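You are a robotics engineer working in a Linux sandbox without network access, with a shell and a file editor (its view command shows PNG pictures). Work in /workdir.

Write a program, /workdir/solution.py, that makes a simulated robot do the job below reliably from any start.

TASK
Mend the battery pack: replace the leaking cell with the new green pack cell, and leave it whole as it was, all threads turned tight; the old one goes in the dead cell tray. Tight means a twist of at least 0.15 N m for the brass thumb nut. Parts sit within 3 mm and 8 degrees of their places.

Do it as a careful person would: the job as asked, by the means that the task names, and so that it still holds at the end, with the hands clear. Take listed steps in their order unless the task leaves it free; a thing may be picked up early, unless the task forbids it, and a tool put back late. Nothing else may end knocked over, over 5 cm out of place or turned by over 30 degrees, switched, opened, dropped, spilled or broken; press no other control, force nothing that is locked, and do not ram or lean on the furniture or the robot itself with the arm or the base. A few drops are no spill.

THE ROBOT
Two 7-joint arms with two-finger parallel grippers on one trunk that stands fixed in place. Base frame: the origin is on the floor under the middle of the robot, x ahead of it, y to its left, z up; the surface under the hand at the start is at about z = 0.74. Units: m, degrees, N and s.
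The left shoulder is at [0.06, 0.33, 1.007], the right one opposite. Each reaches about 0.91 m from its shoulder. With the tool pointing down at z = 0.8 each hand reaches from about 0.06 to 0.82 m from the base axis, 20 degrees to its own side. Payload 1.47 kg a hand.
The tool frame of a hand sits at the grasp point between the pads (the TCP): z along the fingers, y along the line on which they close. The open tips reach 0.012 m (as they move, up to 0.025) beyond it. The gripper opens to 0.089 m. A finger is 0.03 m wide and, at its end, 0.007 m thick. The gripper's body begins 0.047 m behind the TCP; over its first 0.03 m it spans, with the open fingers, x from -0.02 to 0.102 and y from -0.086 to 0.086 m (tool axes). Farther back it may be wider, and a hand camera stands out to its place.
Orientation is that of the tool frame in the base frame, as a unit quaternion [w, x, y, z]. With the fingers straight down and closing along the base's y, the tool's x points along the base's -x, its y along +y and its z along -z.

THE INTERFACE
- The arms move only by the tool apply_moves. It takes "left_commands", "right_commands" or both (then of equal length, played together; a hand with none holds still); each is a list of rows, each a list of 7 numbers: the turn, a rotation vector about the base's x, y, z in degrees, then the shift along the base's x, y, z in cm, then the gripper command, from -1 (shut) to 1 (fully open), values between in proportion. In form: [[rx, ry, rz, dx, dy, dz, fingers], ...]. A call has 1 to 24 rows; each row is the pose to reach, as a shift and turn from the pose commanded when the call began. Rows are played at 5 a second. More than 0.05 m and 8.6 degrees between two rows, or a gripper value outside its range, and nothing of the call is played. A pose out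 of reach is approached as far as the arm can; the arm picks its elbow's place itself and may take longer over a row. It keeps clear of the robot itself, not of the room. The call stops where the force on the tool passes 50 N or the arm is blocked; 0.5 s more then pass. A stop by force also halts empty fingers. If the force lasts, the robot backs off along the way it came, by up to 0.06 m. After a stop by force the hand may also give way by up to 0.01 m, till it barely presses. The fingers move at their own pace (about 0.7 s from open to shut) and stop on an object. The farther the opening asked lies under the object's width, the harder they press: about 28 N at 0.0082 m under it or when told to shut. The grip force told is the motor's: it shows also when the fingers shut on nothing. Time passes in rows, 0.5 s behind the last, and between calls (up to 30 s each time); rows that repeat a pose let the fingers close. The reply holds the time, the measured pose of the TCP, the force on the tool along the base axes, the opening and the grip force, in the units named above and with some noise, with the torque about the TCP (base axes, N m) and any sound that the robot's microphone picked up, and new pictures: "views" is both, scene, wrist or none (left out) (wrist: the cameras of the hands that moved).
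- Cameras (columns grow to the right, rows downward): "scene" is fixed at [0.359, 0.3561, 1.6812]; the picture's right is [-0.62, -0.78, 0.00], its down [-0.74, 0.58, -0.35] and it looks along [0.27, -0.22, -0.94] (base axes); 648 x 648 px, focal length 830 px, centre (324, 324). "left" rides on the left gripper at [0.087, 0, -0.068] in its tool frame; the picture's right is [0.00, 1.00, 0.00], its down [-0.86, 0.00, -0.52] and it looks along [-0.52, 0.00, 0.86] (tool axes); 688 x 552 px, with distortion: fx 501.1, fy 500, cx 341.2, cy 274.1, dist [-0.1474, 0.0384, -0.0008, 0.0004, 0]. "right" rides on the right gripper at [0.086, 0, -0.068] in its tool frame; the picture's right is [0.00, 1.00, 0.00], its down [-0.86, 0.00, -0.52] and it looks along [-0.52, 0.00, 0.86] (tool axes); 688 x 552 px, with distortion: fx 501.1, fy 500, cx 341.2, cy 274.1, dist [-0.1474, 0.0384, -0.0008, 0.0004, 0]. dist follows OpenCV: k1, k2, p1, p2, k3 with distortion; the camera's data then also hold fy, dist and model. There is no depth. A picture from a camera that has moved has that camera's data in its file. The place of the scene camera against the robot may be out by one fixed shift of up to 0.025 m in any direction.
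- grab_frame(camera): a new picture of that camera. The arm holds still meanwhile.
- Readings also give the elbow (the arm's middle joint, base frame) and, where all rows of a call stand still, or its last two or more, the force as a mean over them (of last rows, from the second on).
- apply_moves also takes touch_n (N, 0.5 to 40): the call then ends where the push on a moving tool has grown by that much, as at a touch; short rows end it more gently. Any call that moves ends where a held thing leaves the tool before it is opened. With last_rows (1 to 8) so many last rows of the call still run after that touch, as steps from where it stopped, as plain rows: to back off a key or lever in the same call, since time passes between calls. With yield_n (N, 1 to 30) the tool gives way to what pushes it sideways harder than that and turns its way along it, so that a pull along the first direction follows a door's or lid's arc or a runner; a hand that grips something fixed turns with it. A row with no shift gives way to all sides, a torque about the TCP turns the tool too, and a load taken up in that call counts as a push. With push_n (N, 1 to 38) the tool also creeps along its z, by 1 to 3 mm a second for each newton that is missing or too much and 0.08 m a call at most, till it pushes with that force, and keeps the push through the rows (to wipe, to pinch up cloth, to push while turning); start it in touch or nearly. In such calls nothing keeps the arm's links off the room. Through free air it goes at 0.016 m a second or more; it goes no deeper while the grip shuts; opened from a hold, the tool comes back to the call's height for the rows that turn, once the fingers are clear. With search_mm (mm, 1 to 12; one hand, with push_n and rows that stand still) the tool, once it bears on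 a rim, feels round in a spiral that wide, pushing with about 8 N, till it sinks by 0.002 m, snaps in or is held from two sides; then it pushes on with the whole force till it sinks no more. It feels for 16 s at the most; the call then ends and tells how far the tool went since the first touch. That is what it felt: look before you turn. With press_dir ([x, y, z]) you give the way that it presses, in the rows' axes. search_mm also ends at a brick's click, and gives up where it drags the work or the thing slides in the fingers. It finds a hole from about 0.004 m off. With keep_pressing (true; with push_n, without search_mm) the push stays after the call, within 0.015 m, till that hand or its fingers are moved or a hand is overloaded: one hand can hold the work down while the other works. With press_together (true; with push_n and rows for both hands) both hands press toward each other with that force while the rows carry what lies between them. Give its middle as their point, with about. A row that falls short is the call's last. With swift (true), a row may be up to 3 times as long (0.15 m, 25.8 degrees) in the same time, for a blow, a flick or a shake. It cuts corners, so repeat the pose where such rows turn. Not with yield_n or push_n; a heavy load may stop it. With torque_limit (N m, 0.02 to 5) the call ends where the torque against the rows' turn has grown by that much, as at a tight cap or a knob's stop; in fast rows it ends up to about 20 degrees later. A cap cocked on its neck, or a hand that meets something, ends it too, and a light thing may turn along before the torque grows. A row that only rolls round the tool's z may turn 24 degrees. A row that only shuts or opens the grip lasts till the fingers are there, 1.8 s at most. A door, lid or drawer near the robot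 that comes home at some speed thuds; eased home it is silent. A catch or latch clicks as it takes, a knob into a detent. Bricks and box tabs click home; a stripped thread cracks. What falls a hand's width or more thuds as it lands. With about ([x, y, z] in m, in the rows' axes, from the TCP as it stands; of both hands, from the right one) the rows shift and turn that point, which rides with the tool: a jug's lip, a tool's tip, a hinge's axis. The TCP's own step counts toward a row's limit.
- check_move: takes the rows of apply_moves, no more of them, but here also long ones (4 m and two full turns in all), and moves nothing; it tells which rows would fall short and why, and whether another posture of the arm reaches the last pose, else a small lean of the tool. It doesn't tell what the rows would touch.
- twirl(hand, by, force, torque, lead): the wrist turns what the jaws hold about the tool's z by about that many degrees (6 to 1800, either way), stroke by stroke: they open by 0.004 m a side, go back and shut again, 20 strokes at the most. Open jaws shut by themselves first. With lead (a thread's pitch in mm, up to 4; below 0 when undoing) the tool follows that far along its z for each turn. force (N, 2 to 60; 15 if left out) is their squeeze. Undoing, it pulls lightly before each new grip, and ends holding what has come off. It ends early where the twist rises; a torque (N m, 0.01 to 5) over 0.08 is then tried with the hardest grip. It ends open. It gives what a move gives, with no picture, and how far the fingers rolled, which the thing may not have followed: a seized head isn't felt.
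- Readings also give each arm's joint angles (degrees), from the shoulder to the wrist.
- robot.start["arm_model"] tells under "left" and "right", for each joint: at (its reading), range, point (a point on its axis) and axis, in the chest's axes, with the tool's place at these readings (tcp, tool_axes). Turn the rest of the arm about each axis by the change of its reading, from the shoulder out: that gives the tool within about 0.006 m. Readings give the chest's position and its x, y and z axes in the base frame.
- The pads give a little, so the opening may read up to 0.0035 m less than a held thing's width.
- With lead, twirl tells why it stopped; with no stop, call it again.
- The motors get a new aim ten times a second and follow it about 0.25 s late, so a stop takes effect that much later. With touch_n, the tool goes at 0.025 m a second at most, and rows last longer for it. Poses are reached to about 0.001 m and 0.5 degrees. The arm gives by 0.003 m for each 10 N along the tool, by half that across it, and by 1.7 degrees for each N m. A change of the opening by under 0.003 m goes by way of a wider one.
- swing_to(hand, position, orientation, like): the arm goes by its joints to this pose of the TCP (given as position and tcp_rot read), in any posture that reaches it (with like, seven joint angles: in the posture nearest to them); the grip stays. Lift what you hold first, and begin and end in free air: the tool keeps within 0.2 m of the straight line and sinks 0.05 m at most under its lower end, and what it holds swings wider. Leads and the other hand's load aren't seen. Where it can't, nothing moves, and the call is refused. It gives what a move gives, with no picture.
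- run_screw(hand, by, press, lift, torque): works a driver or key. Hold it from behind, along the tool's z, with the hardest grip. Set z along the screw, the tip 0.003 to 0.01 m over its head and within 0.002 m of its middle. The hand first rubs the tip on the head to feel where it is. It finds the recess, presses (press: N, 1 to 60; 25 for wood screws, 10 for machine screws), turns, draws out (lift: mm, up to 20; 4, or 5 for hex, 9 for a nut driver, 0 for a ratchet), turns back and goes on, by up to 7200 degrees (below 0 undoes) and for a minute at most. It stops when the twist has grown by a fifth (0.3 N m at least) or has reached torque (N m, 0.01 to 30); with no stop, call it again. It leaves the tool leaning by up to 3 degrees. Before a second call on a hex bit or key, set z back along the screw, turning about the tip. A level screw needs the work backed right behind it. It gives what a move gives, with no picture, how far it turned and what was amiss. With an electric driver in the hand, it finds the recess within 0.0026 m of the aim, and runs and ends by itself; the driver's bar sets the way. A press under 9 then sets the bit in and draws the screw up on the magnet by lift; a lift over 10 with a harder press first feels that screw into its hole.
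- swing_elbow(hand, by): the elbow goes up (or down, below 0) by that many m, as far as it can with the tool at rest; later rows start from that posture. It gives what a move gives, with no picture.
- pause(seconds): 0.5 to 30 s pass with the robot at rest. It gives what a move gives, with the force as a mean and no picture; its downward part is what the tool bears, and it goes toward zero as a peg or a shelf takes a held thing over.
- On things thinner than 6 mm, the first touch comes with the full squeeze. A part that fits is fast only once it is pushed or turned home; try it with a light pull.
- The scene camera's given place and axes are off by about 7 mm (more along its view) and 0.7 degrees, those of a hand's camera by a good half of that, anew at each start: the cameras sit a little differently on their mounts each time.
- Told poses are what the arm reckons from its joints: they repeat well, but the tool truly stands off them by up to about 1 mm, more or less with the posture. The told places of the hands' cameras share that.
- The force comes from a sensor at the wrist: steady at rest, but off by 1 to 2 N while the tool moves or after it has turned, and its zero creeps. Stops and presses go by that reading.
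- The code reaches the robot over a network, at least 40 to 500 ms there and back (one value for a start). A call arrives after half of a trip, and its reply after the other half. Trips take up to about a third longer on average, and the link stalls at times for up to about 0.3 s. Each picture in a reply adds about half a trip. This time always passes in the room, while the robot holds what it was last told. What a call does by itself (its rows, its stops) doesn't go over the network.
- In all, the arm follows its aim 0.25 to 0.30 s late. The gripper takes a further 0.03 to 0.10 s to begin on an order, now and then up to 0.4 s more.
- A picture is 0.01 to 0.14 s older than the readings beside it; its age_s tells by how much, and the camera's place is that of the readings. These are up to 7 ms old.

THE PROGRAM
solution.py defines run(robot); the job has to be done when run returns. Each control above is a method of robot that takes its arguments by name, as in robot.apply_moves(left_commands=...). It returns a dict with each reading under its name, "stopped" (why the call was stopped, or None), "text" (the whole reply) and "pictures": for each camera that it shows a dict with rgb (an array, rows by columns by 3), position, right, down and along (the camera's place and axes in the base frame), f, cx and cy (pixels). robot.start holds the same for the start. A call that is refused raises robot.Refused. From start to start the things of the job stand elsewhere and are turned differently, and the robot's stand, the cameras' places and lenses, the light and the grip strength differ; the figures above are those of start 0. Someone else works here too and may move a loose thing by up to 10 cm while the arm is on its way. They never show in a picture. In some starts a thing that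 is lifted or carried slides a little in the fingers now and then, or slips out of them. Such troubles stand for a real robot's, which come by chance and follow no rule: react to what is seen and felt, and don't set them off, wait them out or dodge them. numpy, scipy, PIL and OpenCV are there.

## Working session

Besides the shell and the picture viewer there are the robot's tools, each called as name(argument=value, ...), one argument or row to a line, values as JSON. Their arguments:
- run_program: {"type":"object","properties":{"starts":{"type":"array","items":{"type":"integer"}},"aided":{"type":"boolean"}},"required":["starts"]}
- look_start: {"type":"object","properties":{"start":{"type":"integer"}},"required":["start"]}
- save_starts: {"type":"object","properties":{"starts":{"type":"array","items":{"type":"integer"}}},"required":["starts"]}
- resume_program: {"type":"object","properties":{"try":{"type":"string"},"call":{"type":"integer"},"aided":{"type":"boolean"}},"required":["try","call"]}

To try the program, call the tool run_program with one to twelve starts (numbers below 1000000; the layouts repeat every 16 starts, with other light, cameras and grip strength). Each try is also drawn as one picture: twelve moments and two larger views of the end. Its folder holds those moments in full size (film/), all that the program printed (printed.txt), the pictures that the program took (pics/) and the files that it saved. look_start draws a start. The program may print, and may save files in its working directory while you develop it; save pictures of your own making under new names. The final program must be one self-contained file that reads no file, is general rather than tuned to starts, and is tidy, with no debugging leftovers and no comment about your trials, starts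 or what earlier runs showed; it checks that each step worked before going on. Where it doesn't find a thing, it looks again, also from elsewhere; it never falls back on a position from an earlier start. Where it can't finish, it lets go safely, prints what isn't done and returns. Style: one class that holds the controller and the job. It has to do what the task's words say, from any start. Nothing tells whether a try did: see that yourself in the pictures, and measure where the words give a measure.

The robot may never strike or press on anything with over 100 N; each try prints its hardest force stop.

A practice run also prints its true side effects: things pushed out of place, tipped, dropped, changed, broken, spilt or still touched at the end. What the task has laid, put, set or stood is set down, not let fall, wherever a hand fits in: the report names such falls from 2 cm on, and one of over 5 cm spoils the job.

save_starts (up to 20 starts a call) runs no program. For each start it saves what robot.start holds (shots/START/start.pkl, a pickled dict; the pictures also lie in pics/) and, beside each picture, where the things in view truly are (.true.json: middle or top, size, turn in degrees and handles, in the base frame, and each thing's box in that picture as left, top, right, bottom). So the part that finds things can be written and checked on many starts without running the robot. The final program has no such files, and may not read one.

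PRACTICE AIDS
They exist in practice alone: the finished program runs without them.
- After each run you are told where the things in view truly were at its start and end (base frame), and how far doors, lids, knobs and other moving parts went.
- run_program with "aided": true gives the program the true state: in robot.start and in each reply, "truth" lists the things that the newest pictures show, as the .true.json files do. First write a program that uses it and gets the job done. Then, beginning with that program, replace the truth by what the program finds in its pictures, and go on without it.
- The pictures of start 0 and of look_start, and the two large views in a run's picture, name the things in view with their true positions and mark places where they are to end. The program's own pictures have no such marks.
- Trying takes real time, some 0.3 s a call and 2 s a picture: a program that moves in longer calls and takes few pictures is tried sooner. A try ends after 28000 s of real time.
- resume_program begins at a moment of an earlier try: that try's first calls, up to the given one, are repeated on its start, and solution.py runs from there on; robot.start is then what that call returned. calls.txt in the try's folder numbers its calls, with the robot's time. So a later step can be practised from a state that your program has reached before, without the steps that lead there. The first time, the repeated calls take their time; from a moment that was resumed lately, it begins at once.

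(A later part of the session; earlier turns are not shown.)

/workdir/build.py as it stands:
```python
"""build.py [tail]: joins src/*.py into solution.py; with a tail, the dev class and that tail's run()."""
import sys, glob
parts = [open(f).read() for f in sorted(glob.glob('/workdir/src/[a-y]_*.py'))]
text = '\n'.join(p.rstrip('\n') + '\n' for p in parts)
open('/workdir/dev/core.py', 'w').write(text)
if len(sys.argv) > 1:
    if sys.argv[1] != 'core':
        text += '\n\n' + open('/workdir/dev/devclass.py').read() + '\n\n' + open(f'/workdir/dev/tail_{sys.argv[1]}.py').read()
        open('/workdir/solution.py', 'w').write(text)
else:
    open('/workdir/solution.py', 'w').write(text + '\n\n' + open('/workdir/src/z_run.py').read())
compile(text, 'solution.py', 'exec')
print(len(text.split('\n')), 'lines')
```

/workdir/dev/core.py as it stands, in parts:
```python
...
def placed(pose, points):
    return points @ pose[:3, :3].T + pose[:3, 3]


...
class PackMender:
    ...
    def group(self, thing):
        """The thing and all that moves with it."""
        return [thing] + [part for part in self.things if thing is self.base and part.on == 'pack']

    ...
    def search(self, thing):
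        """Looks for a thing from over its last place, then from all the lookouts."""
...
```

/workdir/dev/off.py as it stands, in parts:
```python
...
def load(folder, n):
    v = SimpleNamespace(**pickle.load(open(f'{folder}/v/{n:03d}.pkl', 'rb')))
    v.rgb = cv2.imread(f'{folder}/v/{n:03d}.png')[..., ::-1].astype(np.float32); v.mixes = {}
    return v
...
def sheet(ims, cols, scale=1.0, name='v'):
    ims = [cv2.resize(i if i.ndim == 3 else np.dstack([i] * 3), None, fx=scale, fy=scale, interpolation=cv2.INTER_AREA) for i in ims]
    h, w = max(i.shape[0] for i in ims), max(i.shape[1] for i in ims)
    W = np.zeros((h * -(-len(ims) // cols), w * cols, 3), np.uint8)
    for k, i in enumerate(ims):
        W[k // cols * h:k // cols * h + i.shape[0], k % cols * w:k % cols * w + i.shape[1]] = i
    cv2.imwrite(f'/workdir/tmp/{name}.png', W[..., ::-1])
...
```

View /workdir/tmp/v.png

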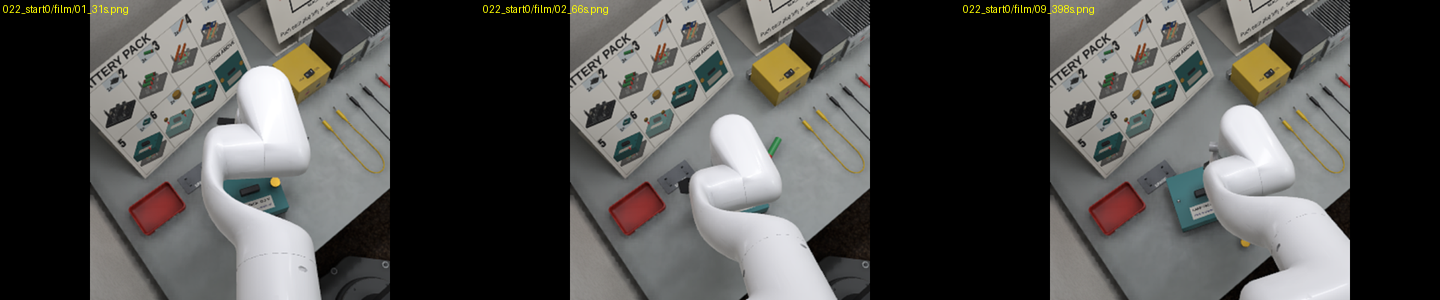

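```bash
cd /workdir; cat > dev/fk.py <<'E'
import sys; sys.path.insert(0,'/workdir/dev')
from off import *
def chain(start, q, side='left'):
    M=start['arm_model'][side]; T=np.eye(4); pts=[]; axes=[]
    for at,p,a,x in zip(M['at'],M['point'],M['axis'],q):
        p=np.array(p); a=np.array(a)/norm(a)
        pts.append(placed(T,p)+start['chest position']); axes.append(T[:3,:3]@a)
        R=np.eye(4); R[:3,:3]=Rotation.from_rotvec(a*np.radians(x-at)).as_matrix(); R[:3,3]=p-R[:3,:3]@p
        T=T@R
    return np.array(pts),np.array(axes),placed(T,np.array(M['tcp']))+start['chest position']
E
cat > tmp/t4.py <<'E'
import sys; sys.path.insert(0,'/workdir/dev')
from fk import *
import re
ims=[]
for s in (2,6,7,13):
    st=pickle.load(open(f'/workdir/shots/{s}/start.pkl','rb')); pic=st['pictures']['scene']
    P,A,t=chain(st,st['left_joint angles']); im=pic['rgb'].copy()
    def pr(p):
        d=p-np.array(pic['position']); z=d@pic['along']; return (int(pic['cx']+pic['f']*(d@pic['right'])/z),int(pic['cy']+pic['f']*(d@pic['down'])/z))
    for j in (3,5):
        for k in range(-12,13,2): cv2.circle(im,pr(P[j]+A[j]*k/100),2 if k else 5,(255,0,0) if k>0 else (0,0,255),-1)
    cv2.line(im,pr(P[3]),pr(P[5]),(0,160,0),1); ims.append(im[:,:420])
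sheet(ims,4,0.9)
st=pickle.load(open(f'/workdir/shots/0/start.pkl','rb'))
rows=[]
for l in open('/workdir/runs/022_start0/log.txt'):
    g=re.search(r' l\[(\S+) (\S+) .* j(\S+)',l)
    if g:
        q=[float(x) for x in g.group(3).split(',')]; P,A,t=chain(st,q)
        rows.append(('blocked' in l,P[3][1],A[3][1],P[5][1],A[5][1],q,l[:4]))
for r in rows:
    if r[0]: print('B',np.round(r[1:5],3),np.round([r[1]+d*r[2] for d in (.06,.1,.14)],3),r[5][:3])
for r in sorted([r for r in rows if not r[0]],key=lambda r:-(r[1]+.1*r[2]))[:5]: print(' ',np.round(r[1:5],3),np.round([r[1]+d*r[2] for d in (.06,.1,.14)],3),r[5][:3],r[6])
for r in sorted(rows,key=lambda r:-(r[3]+.1*r[4]))[:2]: print('W',np.round(r[1:5],3),r[5],r[6])
print([ (r[6],r[5][:3]) for r in rows[40::25]])
E
python tmp/t4.py
```

```text
B [0.4   0.81  0.222 0.813] [0.448 0.481 0.513] [-48.0, 26.0, 76.0]
B [0.39  0.823 0.211 0.808] [0.44  0.473 0.505] [-46.0, 24.0, 74.0]
B [0.388 0.844 0.217 0.815] [0.439 0.473 0.507] [-46.0, 23.0, 72.0]
B [0.387 0.864 0.222 0.814] [0.439 0.473 0.508] [-46.0, 22.0, 70.0]
B [0.379 0.953 0.285 0.918] [0.436 0.474 0.512] [-32.0, 23.0, 43.0]
B [0.38  0.948 0.279 0.902] [0.437 0.475 0.513] [-33.0, 23.0, 45.0]
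B [0.379 0.949 0.28  0.902] [0.436 0.474 0.512] [-34.0, 22.0, 46.0]
B [0.377 0.946 0.272 0.895] [0.433 0.471 0.509] [-33.0, 22.0, 46.0]
B [0.376 0.951 0.278 0.906] [0.433 0.471 0.509] [-32.0, 22.0, 44.0]
B [0.39  0.937 0.285 0.896] [0.446 0.484 0.521] [-36.0, 25.0, 48.0]
B [0.377 0.954 0.285 0.914] [0.435 0.473 0.511] [-31.0, 23.0, 42.0]
  [0.391 0.941 0.292 0.903] [0.447 0.485 0.523] [-36.0, 25.0, 47.0] 110 
  [0.39  0.937 0.284 0.894] [0.446 0.484 0.521] [-36.0, 25.0, 48.0] 107 
  [0.385 0.947 0.288 0.909] [0.442 0.48  0.517] [-34.0, 24.0, 45.0] 76 t
  [0.385 0.947 0.288 0.909] [0.442 0.48  0.517] [-34.0, 24.0, 45.0] 78 t
  [0.385 0.947 0.288 0.909] [0.442 0.48  0.517] [-34.0, 24.0, 45.0] 79 t
W [0.334 0.993 0.373 0.993] [-4.0, -7.0, -3.0, 129.0, -0.0, 58.0, 24.0] 303 
W [0.337 0.993 0.372 0.993] [-4.0, 1.0, -3.0, 136.0, 0.0, 43.0, 23.0] 308 
[('58 t', [-33.0, 16.0, 44.0]), ('88 t', [6.0, 17.0, 2.0]), ('120 ', [-30.0, 23.0, 41.0]), ('149 ', [-30.0, 23.0, 41.0]), ('178 ', [14.0, 10.0, 8.0]), ('208 ', [-21.0, 22.0, 45.0]), ('237 ', [-21.0, 21.0, 45.0]), ('264 ', [17.0, 15.0, 4.0]), ('294 ', [6.0, 16.0, 8.0]), ('336 ', [12.0, 16.0, 3.0]), ('371 ', [12.0, 19.0, 2.0]), ('407 ', [13.0, 13.0, 1.0])]
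```

View /workdir/tmp/v.png

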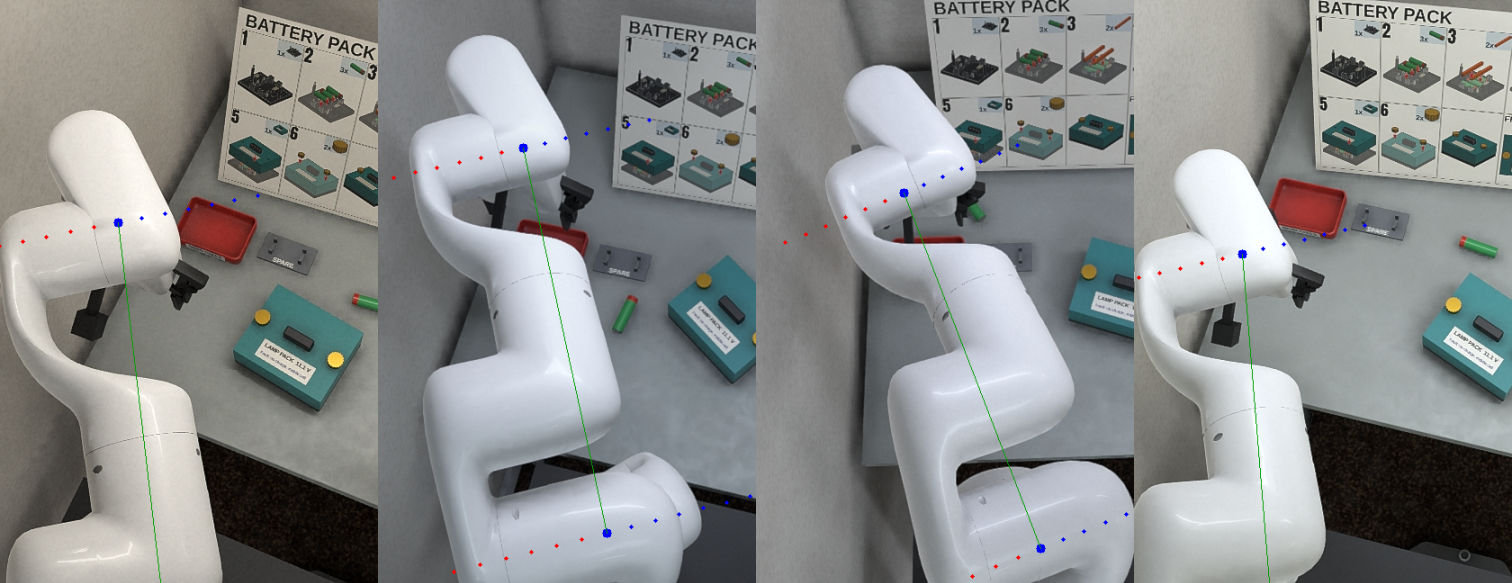

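```bash
cd /workdir; ls; wc -l src/*.py; cat src/a_head.py src/b_move.py
```

```text
build.py
dev
pics
runs
shots
solution.py
src
start0
tmp
  203 src/a_head.py
  108 src/b_move.py
  210 src/c_see.py
   75 src/d_map.py
  160 src/e_plan.py
  437 src/f_job.py
    2 src/z_run.py
 1195 total
"""Mends the battery pack: takes it apart, changes the leaking cell and builds it up again.

The left hand does the work and its camera does the seeing; the right hand holds the pack
down while clipped parts are pulled out. Things are found by colour and measured by laying
the outlines of their shapes on the edges in a picture.

Lengths are in metres, angles in degrees, poses are 4 x 4 matrices. A thing's origin is the
middle of its underside. A hand's pose sits at the TCP, with z from the fingertips to the
wrist, y along the line on which the fingers close and the camera towards -x.
"""
from functools import partial
from itertools import product
from types import SimpleNamespace

import cv2
import numpy as np
from numpy.linalg import inv, norm
from scipy.spatial import cKDTree
from scipy.spatial.transform import Rotation


def frame(x=0.0, y=0.0, z=0.0, yaw=0.0, pitch=0.0, roll=0.0):
    pose = np.eye(4)
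    pose[:3, :3] = Rotation.from_euler('ZYX', [yaw, pitch, roll], degrees=True).as_matrix()
    pose[:3, 3] = x, y, z
    return pose


def figures(pose, least_yaw=-180):
    """The six arguments of frame that give the pose."""
    yaw, pitch, roll = Rotation.from_matrix(pose[:3, :3]).as_euler('ZYX', degrees=True)
    return np.array([*pose[:3, 3], (yaw - least_yaw) % 360 + least_yaw, pitch, roll])


def raised(pose, rise):
    return frame(z=rise) @ pose


def placed(pose, points):
    return points @ pose[:3, :3].T + pose[:3, 3]


def apart(first, second):
    return norm(first[:3, 3] - second[:3, 3])


def box(half_x, half_y, low, high, x=0.0, y=0.0):
    return np.array(list(product((x - half_x, x + half_x), (y - half_y, y + half_y), (low, high))))


def post(radius, low, high, x=0.0, y=0.0):
    turn = np.linspace(0, 2 * np.pi, 24, endpoint=False)
    return np.array([[x + radius * np.cos(a), y + radius * np.sin(a), z]
                     for a in turn for z in (low, high)])


def rod(radius, start, end, y=0.0, low=0.0):
    return post(radius, start, end, y, low + radius)[:, [2, 0, 1]]


def rounded(half_x, half_y, low, high, radius):
    corners = product((radius - half_x, half_x - radius), (radius - half_y, half_y - radius))
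    return np.vstack([post(radius, low, high, x, y) for x, y in corners])


def lattice(solids):
    """Points that fill the bounding boxes of the solids, closer together in small ones."""
    points = []
    for solid in solids:
        low, high = solid.min(0), solid.max(0)
        counts = np.clip(np.ceil((high - low) / 0.012) + 1, 2, (7, 7, 3)).astype(int)
        points += product(*map(np.linspace, low, high, counts))
    return np.array(points)


# The robot.
FULL_OPENING = 0.0888
FINGERTIP = 0.0247
TOOL_TO_HAND = np.diag([-1.0, 1.0, -1.0])
LEAST_YAW = {'left': -350, 'right': -120}
WORKING_YAWS = np.arange(-315, -44, 15)
LEFT_POSTURE = [-60, -35, 40, 120, 20, 90, 150]
SHOULDERS = {'left': np.array([0.06, 0.33, 1.007]), 'right': np.array([0.06, -0.33, 1.007])}
WRIST_HEIGHT, WRIST_OFFSET, ARM_LENGTH = 0.2467, 0.076, 0.632
RIGHT_REST = frame(0.33, -0.36, 1.08)
LOOKOUTS = [frame(0.42, 0.33, 1.06, 0, 15), frame(0.42, 0.08, 1.06, 0, 15),
            frame(0.53, 0.14, 1.07, -90, 20), frame(0.53, 0.35, 1.06, -90, 35),
            frame(0.62, 0.33, 1.07, -180, 25), frame(0.74, 0.22, 1.07, -180, 27),
            frame(0.62, 0.08, 1.07, -180, 22)]

# The map of the table: its corner, cell size, cell counts and the step between its levels.
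MAP_CORNER, MAP_CELL, MAP_SHAPE = np.array([0.1, -0.3]), 0.002, (450, 525)
LEVEL_STEP, LEVELS = 0.005, 64
INSTRUMENT_HEIGHT, LEAFLET_HEIGHT, LEAFLET_SLOPE = 0.13, 0.27, 2.75

# For each colour: the mix of red, green and blue that shows its edges, its range of hues
# and its least saturation.
COLOURS = {
    'dark': ((-0.33, -0.33, -0.33), None, None),
    'light': ((0.33, 0.33, 0.33), None, None),
    'red': ((1, -0.5, -0.5), (-20, 12), 0.45),
    'orange': ((1, 0, -1), (13, 33), 0.5),
    'brown': ((1, 0, -1), (13, 60), 0.15),
    'brass': ((1, 0, -0.7), (30, 66), 0.2),
    'green': ((-0.5, 1, -0.5), (95, 160), 0.25),
    'teal': ((-1, 0.5, 0.5), (165, 200), 0.3),
    'blue': ((-1, 0, 1), (205, 250), 0.25),
}

# How far a fit may shift and turn a thing: x, y, z, yaw, pitch and roll in its own axes.
STANDING = (0.005, 0.005, 0, 3, 0, 0)
LYING = (0.005, 0.005, 0.0005, 3, 1, 0)
IN_HAND = (0.004, 0.0003, 0.002, 0.3, 3, 0.3)
ON_STUD = (0, 0, 0.002, 0, 0, 0)
ON_MOUNT = (0.004, 0.004, 0.004, 0.5, 0.5, 0.5)

# The things. A shape is a list of convex solids, each with the colour of its outline or
# None. grip is the TCP's height over the underside, entry the height over its place at
# which a part can first touch the pack, and force what it takes to push it home.
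STUD, SLOTS, CELL_RADIUS = 0.064, (-0.0332, 0.0, 0.0332), 0.0092
PACK_FLOOR, PACK_TOP, TRAY_FLOOR = 0.006, 0.082, 0.004
THREAD_PITCH, THREAD_LENGTH, TIGHT = 0.0008, 0.005, 0.22
BASE = dict(slack=STANDING, shape=[
    (box(0.077, 0.064, 0, 0.016), 'dark'),
    (box(0.074, 0.061, 0, 0), None),
    *[(box(0.002, 0.005, 0, 0.027, x, y), None) for x, y in product((-0.035, 0.035), SLOTS)],
    *[(box(0.008, 0.007, 0, 0.036, x, y), None)
      for x, y in product((-0.0192, 0.0192), (-0.052, 0.052))],
    (box(0.0045, 0.0137, 0.0411, 0.0411, 0.0443), 'light'),
    (box(0.0045, 0.0096, 0.0411, 0.0411, -0.0443), 'light'),
    *[(post(0.005, 0, 0.059, x), None) for x in (-STUD, STUD)],
    *[(post(0.0025, 0.062, 0.072, x), 'red') for x in (-STUD, STUD)]])
TRAY = dict(slack=STANDING, shape=[
    (rounded(0.06, 0.0425, 0, 0.025, 0.012), 'red'),
    (rounded(0.055, 0.0375, 0, TRAY_FLOOR, 0.008), None)])
NUT = dict(slack=LYING, clipped=False, shape=[(post(0.0116, 0, 0.0152), 'brass')],
           width=0.0236, opening=0.036, grip=0.028, entry=0.011, force=2.5)
COVER = dict(slack=STANDING, clipped=False, shape=[
    (box(0.077, 0.064, 0, 0.046), 'teal'),
    (box(0.0452, 0.0151, 0.0461, 0.0461, 0, -0.0381), 'light'),
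    (rounded(0.0238, 0.0078, 0.046, 0.065, 0.003), 'dark')],
    width=0.016, opening=0.036, grip=0.0735, entry=0.016, force=5)
BOARD = dict(slack=LYING, clipped=True, shape=[
    (box(0.0491, 0.022, 0.0064, 0.008), 'blue'),
    (box(0.005, 0.0121, 0.0116, 0.0116, 0.0404), 'light'),
    (box(0.0142, 0.0112, 0.0207, 0.0207), 'light')],
    width=0.022, opening=0.034, grip=0.035, entry=0.006, force=16)
BAR = dict(slack=LYING, clipped=True, shape=[(box(0.0566, 0.005, 0, 0.01), 'orange')],
           width=0.01, opening=0.017, grip=0.0286, entry=0.006, force=12)
CELL = dict(slack=LYING, clipped=True, shape=[
    (rod(CELL_RADIUS, -0.0323, 0.0226), 'green'),
    (rod(CELL_RADIUS + 0.0001, 0.0226, 0.0315), 'red')],
    width=0.0184, opening=0.0225, grip=0.0313, entry=0.016, force=15)
LEAKING_CELL = dict(CELL, shape=[(CELL['shape'][0][0], 'brown'), CELL['shape'][1]])


def hand_solids(opening):
    """Boxes around a hand: the layers of its two fingers, its body, wrist and camera."""
    layers = [(0, 0.01, 0.007, 0.015), (0.01, 0.035, 0.013, 0.015), (0.035, 0.048, 0.022, 0.018),
              (0.048, 0.072, 0.034, 0.02), (0.072, 0.115, 0.043, 0.02)]
    solids = [box(half_x, thick / 2, low, high, 0, side * (opening + thick) / 2)
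              for (low, high, thick, half_x), side in product(layers, (-1, 1))]
    solids += [box(0.02, 0.035, 0.072, 0.115), box(0.038, 0.05, 0.115, 0.2),
               box(0.042, 0.045, 0.2, 0.3), box(0.0475, 0.025, 0.072, 0.14, -0.0675)]
    return [solid - (0, 0, FINGERTIP) for solid in solids]


def new_thing(name, kind, home=None):
    """place is a thing's pose in what it is on: the 'table', the 'pack' or the 'hand'."""
    return SimpleNamespace(**kind, name=name, colour=kind['shape'][0][1], home=home, place=home,
                           on=None if home is None else 'pack', lost=False)


def obstacle(solids, place):
    return SimpleNamespace(shape=[(solid, None) for solid in solids], place=place, on='table')


class PackMender:
    """The controller and the job. A step that goes wrong raises RuntimeError and is tried again."""

    def __init__(self, robot):
        self.robot = robot
        self.reading = dict(robot.start)
        self.opening = {'left': FULL_OPENING, 'right': FULL_OPENING}
        self.attempt = 0
        self.table = 0.74
        self.mount = np.eye(4)
        self.white = np.ones(3)
        self.ground = np.zeros(MAP_SHAPE, bool)
        self.room = np.zeros(MAP_SHAPE, np.float32)
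        self.held = None
        self.right_hand = None
        self.base = new_thing('pack', BASE)
        self.tray = new_thing('dead cell tray', TRAY)
        self.new_cell = new_thing('new cell', CELL)
        self.old_cell = new_thing('leaking cell', LEAKING_CELL)
        self.good_cells = [new_thing('cell', CELL) for _ in range(2)]
        self.bars = [new_thing('clamp bar', BAR, frame(x, 0, 0.0306, 90)) for x in (-0.0192, 0.0192)]
        self.board = new_thing('board', BOARD, frame(z=0.036))
        self.cover = new_thing('cover', COVER, frame(z=0.016))
        self.nuts = [new_thing('thumb nut', NUT, frame(x, 0, 0.062)) for x in (-STUD, STUD)]
        self.things = [self.base, self.tray, self.new_cell, self.old_cell, *self.good_cells,
                       *self.bars, self.board, self.cover, *self.nuts]
    # Moving

    def call(self, control, **arguments):
        reply = getattr(self.robot, control)(**arguments)
        self.reading.update(reply)
        return reply

    def hand(self, side='left'):
        w, x, y, z = self.reading[f'{side}_tcp_rot']
        pose = frame(*self.reading[f'{side}_position'])
        pose[:3, :3] = Rotation.from_quat([x, y, z, w]).as_matrix() @ TOOL_TO_HAND
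        return pose

    def yaw(self, pose):
        return figures(pose, LEAST_YAW['left'])[3]

    def rows(self, steps, side='left'):
        """Command rows from steps of a turn and a shift."""
        fingers = self.opening[side] / FULL_OPENING * 2 - 1
        return [[*map(float, turn), *(100 * float(v) for v in shift), fingers]
                for turn, shift in steps]

    def steps_to(self, poses, side='left'):
        start, turn, steps = self.hand(side), np.zeros(3), []
        for pose in poses:
            short = Rotation.from_matrix(pose[:3, :3] @ start[:3, :3].T).as_rotvec(degrees=True)
            long = short * (1 - 360 / max(norm(short), 1e-6))
            turn = short if norm(short - turn) <= norm(long - turn) else long
            steps.append((turn, pose[:3, 3] - start[:3, 3]))
        return steps

    def between(self, start, goal, step=0.03, side='left', turn=8):
        """Poses from start to goal that turn the wrist the way its joint allows."""
        first, last = figures(start, LEAST_YAW[side]), figures(goal, LEAST_YAW[side])
        count = max(norm((last - first)[:3]) / step, norm((last - first)[3:]) * 1.04 / turn, 1)
        return [frame(*row) for row in np.linspace(first, last, int(np.ceil(count)) + 1)[1:]]

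    def play(self, steps, side='left', **options):
        """Plays the steps; tells whether a touch or a torque that was asked for ended them."""
        reply = self.call('apply_moves', **{f'{side}_commands': self.rows(steps, side)}, **options)
        if self.held and self.reading['left_grip_width'] < self.held.width - 0.005:
            thing = self.held
            self.leave(thing, None)
            thing.lost = True
            raise RuntimeError(f'the {thing.name} slipped out of the fingers')
        stopped = reply['stopped'] or ''
        lagged = 'blocked' in stopped and norm(reply[f'{side}_force']) < 6
        if stopped and 'asked' not in stopped and not lagged:
            raise RuntimeError(stopped)
        return 'asked' in stopped

    def move(self, goal, side='left', step=0.03, **options):
        """Goes straight to goal; tells whether a touch that was asked for ended the move."""
        for turn in (8, 8, 5, 4, 4):
            path = self.between(self.hand(side), goal, step * turn / 8, side, turn)
            if self.play(self.steps_to((path + [goal])[:24], side), side, **options):
                return True
            miss = figures(inv(goal) @ self.hand(side))
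            if norm(miss[:3]) < 0.004 and norm(miss[3:]) < 3:
                return False
        raise RuntimeError(f'the {side} hand fell short of its goal')

    def can_reach(self, **goals):
        """Whether the left and the right hand can get to these goals together."""
        commands = {}
        for side, goal in goals.items():
            first, last = (figures(pose, LEAST_YAW[side]) for pose in (self.hand(side), goal))
            path = [frame(*row) for row in np.linspace(first, last, 5)[1:]]
            commands[f'{side}_commands'] = self.rows(self.steps_to(path, side), side)
        return 'every row is in reach' in self.call('check_move', **commands)['text']

    def settle(self, goal):
        for _ in range(3):
            miss = figures(inv(goal) @ self.hand())
            if norm(miss[:3]) < 0.0004 and norm(miss[3:]) < 0.4:
                break
            self.move(goal)

    def creep(self, goal, side='left'):
        """Goes slowly to goal; tells whether something stayed in the way."""
        return all(self.move(goal, side, step=0.005, touch_n=2.5) for _ in range(2))

    def approach(self, goal):
        if self.creep(goal):
            raise RuntimeError('something is in the way of the hand')
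        self.settle(goal)

    def feel(self, rise, force, side='left'):
        """Goes straight up or down until the force has grown so much; tells whether it did."""
        count = int(np.clip(np.ceil(abs(rise) / 0.0012), 1, 24))
        steps = [((0, 0, 0), (0, 0, rise * k / count)) for k in range(1, count + 1)]
        return self.play(steps, side, touch_n=force)

    def roll(self, angle, rise=0.0, pace=22.5, **options):
        """Turns the upright left hand on the spot, anticlockwise from above."""
        count = int(np.ceil(max(abs(angle) / pace, 1)))
        steps = [((0, 0, angle * k / count), (0, 0, rise * k / count)) for k in range(1, count + 1)]
        return self.play(steps, **options)

    def fingers(self, opening, side='left'):
        if opening != self.opening[side]:
            self.opening[side] = opening
            self.play([((0, 0, 0), (0, 0, 0))] * 2, side)

    def load(self):
        """The weight that the left hand bears."""
        return -self.call('pause', seconds=0.5)['left_mean force'][2]
```

```bash
cd /workdir; cat src/e_plan.py src/d_map.py
```

```text
    # Planning

    def field(self, things):
        """For each level over the map, how far it is to the things or to anything else there."""
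        heights = np.maximum(self.room, self.relief(things))
        levels = [self.distances(heights > 0)]
        for level in range(1, LEVELS):
            levels.append(np.minimum(self.distances(heights > level * LEVEL_STEP),
                                     levels[-1] + 0.8 * LEVEL_STEP))
        return np.array(levels)

    def clearance(self, field, poses, points):
        """How far the points stay clear at each pose; below zero the more of them run in."""
        results = [np.zeros(0)]
        for chunk in np.array_split(np.reshape(poses, (-1, 4, 4)), len(poses) // 400 + 1):
            world = chunk[:, None, :3, 3] + points @ chunk[:, :3, :3].transpose(0, 2, 1)
            level = np.clip((world[..., 2] - self.table) // LEVEL_STEP, 0, len(field) - 1)
            gaps = field[(level.astype(int), *self.cell_of(world))]
            results.append(gaps.min(1) - 0.2 * (gaps == 0).mean(1))
        return np.concatenate(results)

    def reach(self, poses, side='left'):
        """How much farther the arm could stretch at each pose."""
        axis = poses[:, :3, 2]
        gap = SHOULDERS[side] - poses[:, :3, 3] - WRIST_HEIGHT * axis
        across = norm(np.cross(gap, axis), axis=1) - WRIST_OFFSET
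        return ARM_LENGTH - np.hypot(across, (gap * axis).sum(1))

    def merit(self, field, poses, points, enough=0.015):
        """Rates poses of the left hand by their clearance, reach, lean and the wrist's ease."""
        poses = np.array(poses)
        yaw = np.degrees(np.arctan2(poses[:, 1, 0], poses[:, 0, 0]))
        yaw = (yaw - LEAST_YAW['left']) % 360 + LEAST_YAW['left']
        strain = abs(yaw - np.clip(yaw, WORKING_YAWS[0], WORKING_YAWS[-1]))
        spare = np.minimum(self.clearance(field, poses, points), self.reach(poses))
        return np.minimum(spare, enough) - 5e-5 * strain - 0.01 * norm(poses[:, :2, 2], axis=1)

    def body(self, opening, load=None):
        """Points of the hand, and of a thing with the given pose in it."""
        points = [lattice(hand_solids(opening))]
        if load:
            thing, place = load
            points.append(placed(place, lattice([solid for solid, _ in thing.shape])))
        return np.vstack(points)

    def choose(self, poses, merits):
        """The best pose that the left hand can get to, passing over those of earlier attempts."""
        order = np.argsort(-merits)[:12]
        good = np.sum(merits[order] >= min(merits.max() - 0.004, 0.004))
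        for index in np.roll(order, -(self.attempt // 2 % good)):
            if self.can_reach(left=poses[index]):
                return poses[index]
        return poses[order[0]]

    def travel(self, goal):
        """Takes the left hand up, over and down to goal by a short way that is clear."""
        start = self.hand()
        if norm((goal - start)[:2, 3]) < 0.006 and norm((goal - start)[:3, :3]) < 0.1:
            self.move(goal)
            return
        field = self.field(self.others([self.held]))
        points = self.body(self.reading['left_grip_width'], self.held and (self.held, self.held.place))
        routes = []
        for height in (0.07, 0.11, 0.15, 0.2, 0.26, 0.33):
            first, last = (raised(pose, max(self.table + height - pose[2, 3], 0))
                           for pose in (start, goal))
            middle = (first + last)[:3, 3] / 2
            for spot in (None, first[:3, 3], last[:3, 3], middle, (0.48, 0.22, middle[2])):
                turning = [] if spot is None else [frame(*spot, *figures(pose)[3:])
                                                   for pose in (first, last)]
                stops = [first, *turning, last]
                path = np.array([pose for leg in zip(stops, stops[1:])
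                                 for pose in self.between(*leg, step=0.02)])
                spare = min(self.clearance(field, path, points).min(), self.reach(path).min() + 0.01)
                cost = 2e-5 * len(path) + 0.003 * height
                routes.append((min(spare, 0.02) - cost, stops))
        for stop in max(routes, key=lambda route: route[0])[1] + [goal]:
            if norm(stop - self.hand()) > 0.015 or stop is goal:
                self.move(stop)

    def viewpoint(self, place, height, yaws=WORKING_YAWS):
        """A clear pose of the left hand, that high over the table, with the place in view."""
        poses = [frame(*place[:2, 3], self.table + height, yaw, lean) @ frame(0.05 - 0.35 * height)
                 for yaw in yaws for lean in (0, 20)]
        turns = np.array([abs(self.yaw(pose) - self.yaw(self.hand())) for pose in poses])
        merits = self.merit(self.field(self.others([self.held])), poses, self.body(0.04), 0.03)
        return poses[np.argmax(merits - 1e-5 * turns)]

    def grasp(self, thing, fitting=False):
        """The hand's pose on a thing, in the thing's axes; with fitting, good for its place too."""
        yaws = range(0, 360, 30) if thing.colour == 'brass' else (0, 180)
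        leans = (0, -10, 10, -20, 20) if thing.on == 'table' and thing.width == CELL['width'] else (0,)
        grasps = np.array([frame(0, 0, thing.grip - FINGERTIP, yaw, lean) @ frame(z=FINGERTIP)
                           for yaw, lean in product(yaws, leans)])
        poses, points = self.pose(thing) @ grasps, self.body(thing.opening)
        ignored = self.group(self.base if thing.on == 'pack' else thing)
        merits = self.merit(self.field(self.others(ignored)), poses, points)
        if fitting:
            around = self.field(self.others([thing, *self.group(self.base)]))
            merits += self.merit(around, self.base.place @ thing.home @ grasps, points)
        turns = np.array([abs(self.yaw(pose) - self.yaw(self.hand())) for pose in poses])
        return inv(self.pose(thing)) @ self.choose(poses, merits - 2e-6 * turns)

    def stances(self):
        """Poses of the right hand with its fingertips in a corner of the open pack, best first."""
        corners = [(x * sign_x, y * sign_y, PACK_FLOOR) for x, y, sign_x, sign_y
                   in product((0.05, 0.056), (0.031, 0.038), (-1, 1), (-1, 1))]
        poses = np.array([
            frame(*tip, azimuth + 180 - 90 * side, 0, lean * side) @ frame(z=FINGERTIP)
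            for tip, azimuth, lean, side in product(
                placed(self.base.place, np.array(corners)), range(-180, -74, 15), (35, 42, 50), (1, -1))])
        lids = [thing for thing in (self.cover, *self.nuts) if thing.on == 'pack']
        field, points = self.field(self.others([*lids, self.right_hand])), self.body(0)
        high = points[points[:, 2] > 0.02]
        tips = self.clearance(field, poses, points)
        rest = np.minimum(*(self.clearance(field, poses @ frame(z=back), high) for back in (0, 0.07)))
        left = cKDTree(np.vstack([
            placed(self.base.place @ part.home @ frame(z=part.grip), lattice(hand_solids(part.opening)[:-1]))
            for part in (self.board, *self.bars)]))
        merits = (2 * np.minimum(tips, 0.004) + np.minimum(rest, 0.012)
                  + np.minimum(self.reach(poses, 'right'), 0.02) - 0.006 * poses[:, 1, 2])
        best = np.argsort(-merits)[:200]
        gaps = np.array([left.query(placed(poses[index], high[::3]))[0].min() for index in best])
        return poses[best[np.argsort(-merits[best] - 0.3 * np.minimum(gaps, 0.04))]]

    def parking(self, thing):
        """Poses of the hand that set the thing down on free table, and their merits."""
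        things = self.others([thing]) + [obstacle([box(0.055, 0.04, 0, 0.04)], self.pose(self.new_cell))]
        if self.old_cell.on in (None, 'pack') and not self.right_hand:
            things.append(obstacle(hand_solids(0), self.stances()[0]))
        if self.cover.on == 'pack' and thing is not self.cover and self.new_cell.on != 'pack':
            poses, merits = self.parking(self.cover)
            things.append(obstacle([box(0.085, 0.072, 0, 0.07)], poses[np.argmax(merits)]))
        in_hand = thing.place if thing is self.held else frame(z=-thing.grip)
        footprint = lattice([thing.shape[0][0] * (1, 1, 0)])
        free = self.distances(~self.ground | (self.relief(things) > 0))
        places = MAP_CORNER + MAP_CELL * (5 * np.argwhere(free[::5, ::5] > footprint[:, 1].max()) + 0.5)
        places = places[(places[:, 0] > 0.3) & (places[:, 1] > self.base.place[1, 3] - 0.2)]
        spots = np.repeat([frame(z=self.table, yaw=yaw) for yaw in range(0, 360, 15)], len(places), 0)
        spots[:, :2, 3] = np.tile(places, (24, 1))
        offset = spots[:, :2, 3] - self.base.place[:2, 3]
        bother = 0.03 * norm(offset, axis=1) + 0.03 * np.maximum(-offset[:, 1], 0)
        margins = np.minimum(self.clearance(free[None], spots, footprint), 0.02) - bother
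        best = np.argsort(-margins)[:1500]
        poses = spots[best] @ inv(in_hand)
        merits = self.merit(self.field(things), poses, self.body(thing.opening + 0.01), 0.02)
        turns = abs(np.array([self.yaw(pose) for pose in poses]) - self.yaw(self.hand()))
        return poses, merits + margins[best] - 5e-6 * turns

    def sweep(self, nut):
        """The widest range of yaws through which the hand can turn on a nut."""
        centre = (self.base.place @ nut.home @ frame(z=nut.grip))[:3, 3]
        merits = self.merit(self.field(self.others([nut, *self.group(self.base)])),
                            [frame(*centre, yaw) for yaw in WORKING_YAWS], self.body(nut.opening))
        clear = merits >= min(0.008, np.median(merits))
        runs = np.split(WORKING_YAWS[clear], np.flatnonzero(np.diff(np.flatnonzero(clear)) > 1) + 1)
        widest = max(runs, key=len)
        if len(widest) < 4:
            raise RuntimeError('there is no room to turn the thumb nut')
        return float(widest[0]), float(widest[-1])
    # The map

    def cell_of(self, points):
        index = np.floor((points[..., :2] - MAP_CORNER) / MAP_CELL).astype(int)
        return tuple(np.moveaxis(np.clip(index, 0, np.array(MAP_SHAPE) - 1), -1, 0))

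    def distances(self, mask):
        """How far each cell of the map is from the mask."""
        return cv2.distanceTransform((~mask).astype(np.uint8), cv2.DIST_L2, 3) * MAP_CELL

    def balance(self, views):
        """Sets the gains that make the table a medium grey."""
        pixels = np.vstack([cv2.blur(view.rgb, (7, 7))[::7, ::7].reshape(-1, 3) for view in views])
        pixels = pixels[(pixels.min(1) > 0.7 * pixels.max(1)) & (pixels.mean(1) > 60)]
        tint = np.median(pixels / pixels[:, 1:2], 0)
        self.white = 150 / np.median(pixels[:, 1]) / tint

    def bare(self, view):
        """The mask of the pixels that show the bare table."""
        even = view.rgb * self.white.astype(np.float32)
        red, green, blue = cv2.split(np.log(cv2.GaussianBlur(even, (0, 0), 2.5) + 6))
        sharp = cv2.GaussianBlur(even[..., 1], (0, 0), 1.2)
        rough = cv2.morphologyEx(sharp, cv2.MORPH_GRADIENT, np.ones((3, 3))) > 0.14 * sharp
        grey = (abs(red - blue) < 0.04) & (abs(red + blue - 2 * green) < 0.06)
        mask = (grey & (sharp > 70) & (sharp < 240) & ~rough).astype(np.uint8)
        mask = cv2.morphologyEx(mask, cv2.MORPH_OPEN, np.ones((9, 9)))
        _, labels, stats, _ = cv2.connectedComponentsWithStats(mask)
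        large = (stats[:, cv2.CC_STAT_AREA] > 12000)[labels] & (mask > 0)
        return cv2.erode(large.astype(np.uint8), np.ones((5, 5))) > 0

    def carve(self, views):
        """Maps the bare table, and how high all else can be, from the sight lines to the table."""
        rows, columns = np.mgrid[1:MAP_SHAPE[0]:3, 1:MAP_SHAPE[1]:3]
        places = MAP_CORNER + (np.dstack([rows, columns]) + 0.5) * MAP_CELL
        room = np.ones(rows.shape, np.float32)
        for view in views:
            bare = self.bare(view).astype(np.uint8)
            for height in np.arange(0, min(0.25, view.camera[2, 3] - self.table - 0.05), 0.01):
                points = np.dstack([places, np.full(rows.shape, self.table + height)])
                pixels = self.project(view, points).astype(np.float32)
                free = cv2.remap(bare, pixels, None, cv2.INTER_NEAREST) > 0
                room[free] = np.minimum(room[free], height)
        ground = cv2.morphologyEx((room == 0).astype(np.uint8), cv2.MORPH_OPEN, np.ones((2, 2)))
        labels = cv2.connectedComponents(ground)[1]
        ground = (ground > 0) & (labels == np.argmax(np.bincount(labels.ravel(), ground.ravel())))
        columns = np.flatnonzero(ground.sum(0) > 5)
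        if not len(columns):
            raise RuntimeError('the table is not to be seen')
        for column in columns:
            room[:np.argmax(ground[:, column]), column] = 0
        # Left of the table is a wall. Elsewhere only the leaflet, which leans back, is taller
        # than the instruments.
        room[:, :columns[0]] = INSTRUMENT_HEIGHT
        slope = room.copy()
        for row in range(1, len(room)):
            slope[row] = np.minimum(slope[row], slope[row - 1] + 3 * MAP_CELL * LEAFLET_SLOPE)
        limit = np.clip(slope, INSTRUMENT_HEIGHT, LEAFLET_HEIGHT)
        room[:, :columns[-1] + 1] = np.minimum(room, limit)[:, :columns[-1] + 1]
        self.ground, self.room = (np.kron(coarse, np.ones((3, 3), coarse.dtype))
                                  for coarse in (ground, room))
        taken = self.distances(self.relief(self.things) > 0)
        self.ground |= taken == 0
        self.room[taken < 0.012] = 0

    def relief(self, things):
        """The heights of the things' tops, as a map."""
        heights = np.zeros(MAP_SHAPE, np.float32)
        for thing in things:
            layer = np.zeros(MAP_SHAPE, np.float32)
            for solid, _ in self.solids([thing]):
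                hull = cv2.convexHull(np.transpose(self.cell_of(solid)[::-1]).astype(np.int32))
                cv2.fillConvexPoly(layer, hull, float(solid[:, 2].max() - self.table))
            heights = np.maximum(heights, layer)
        return heights
```

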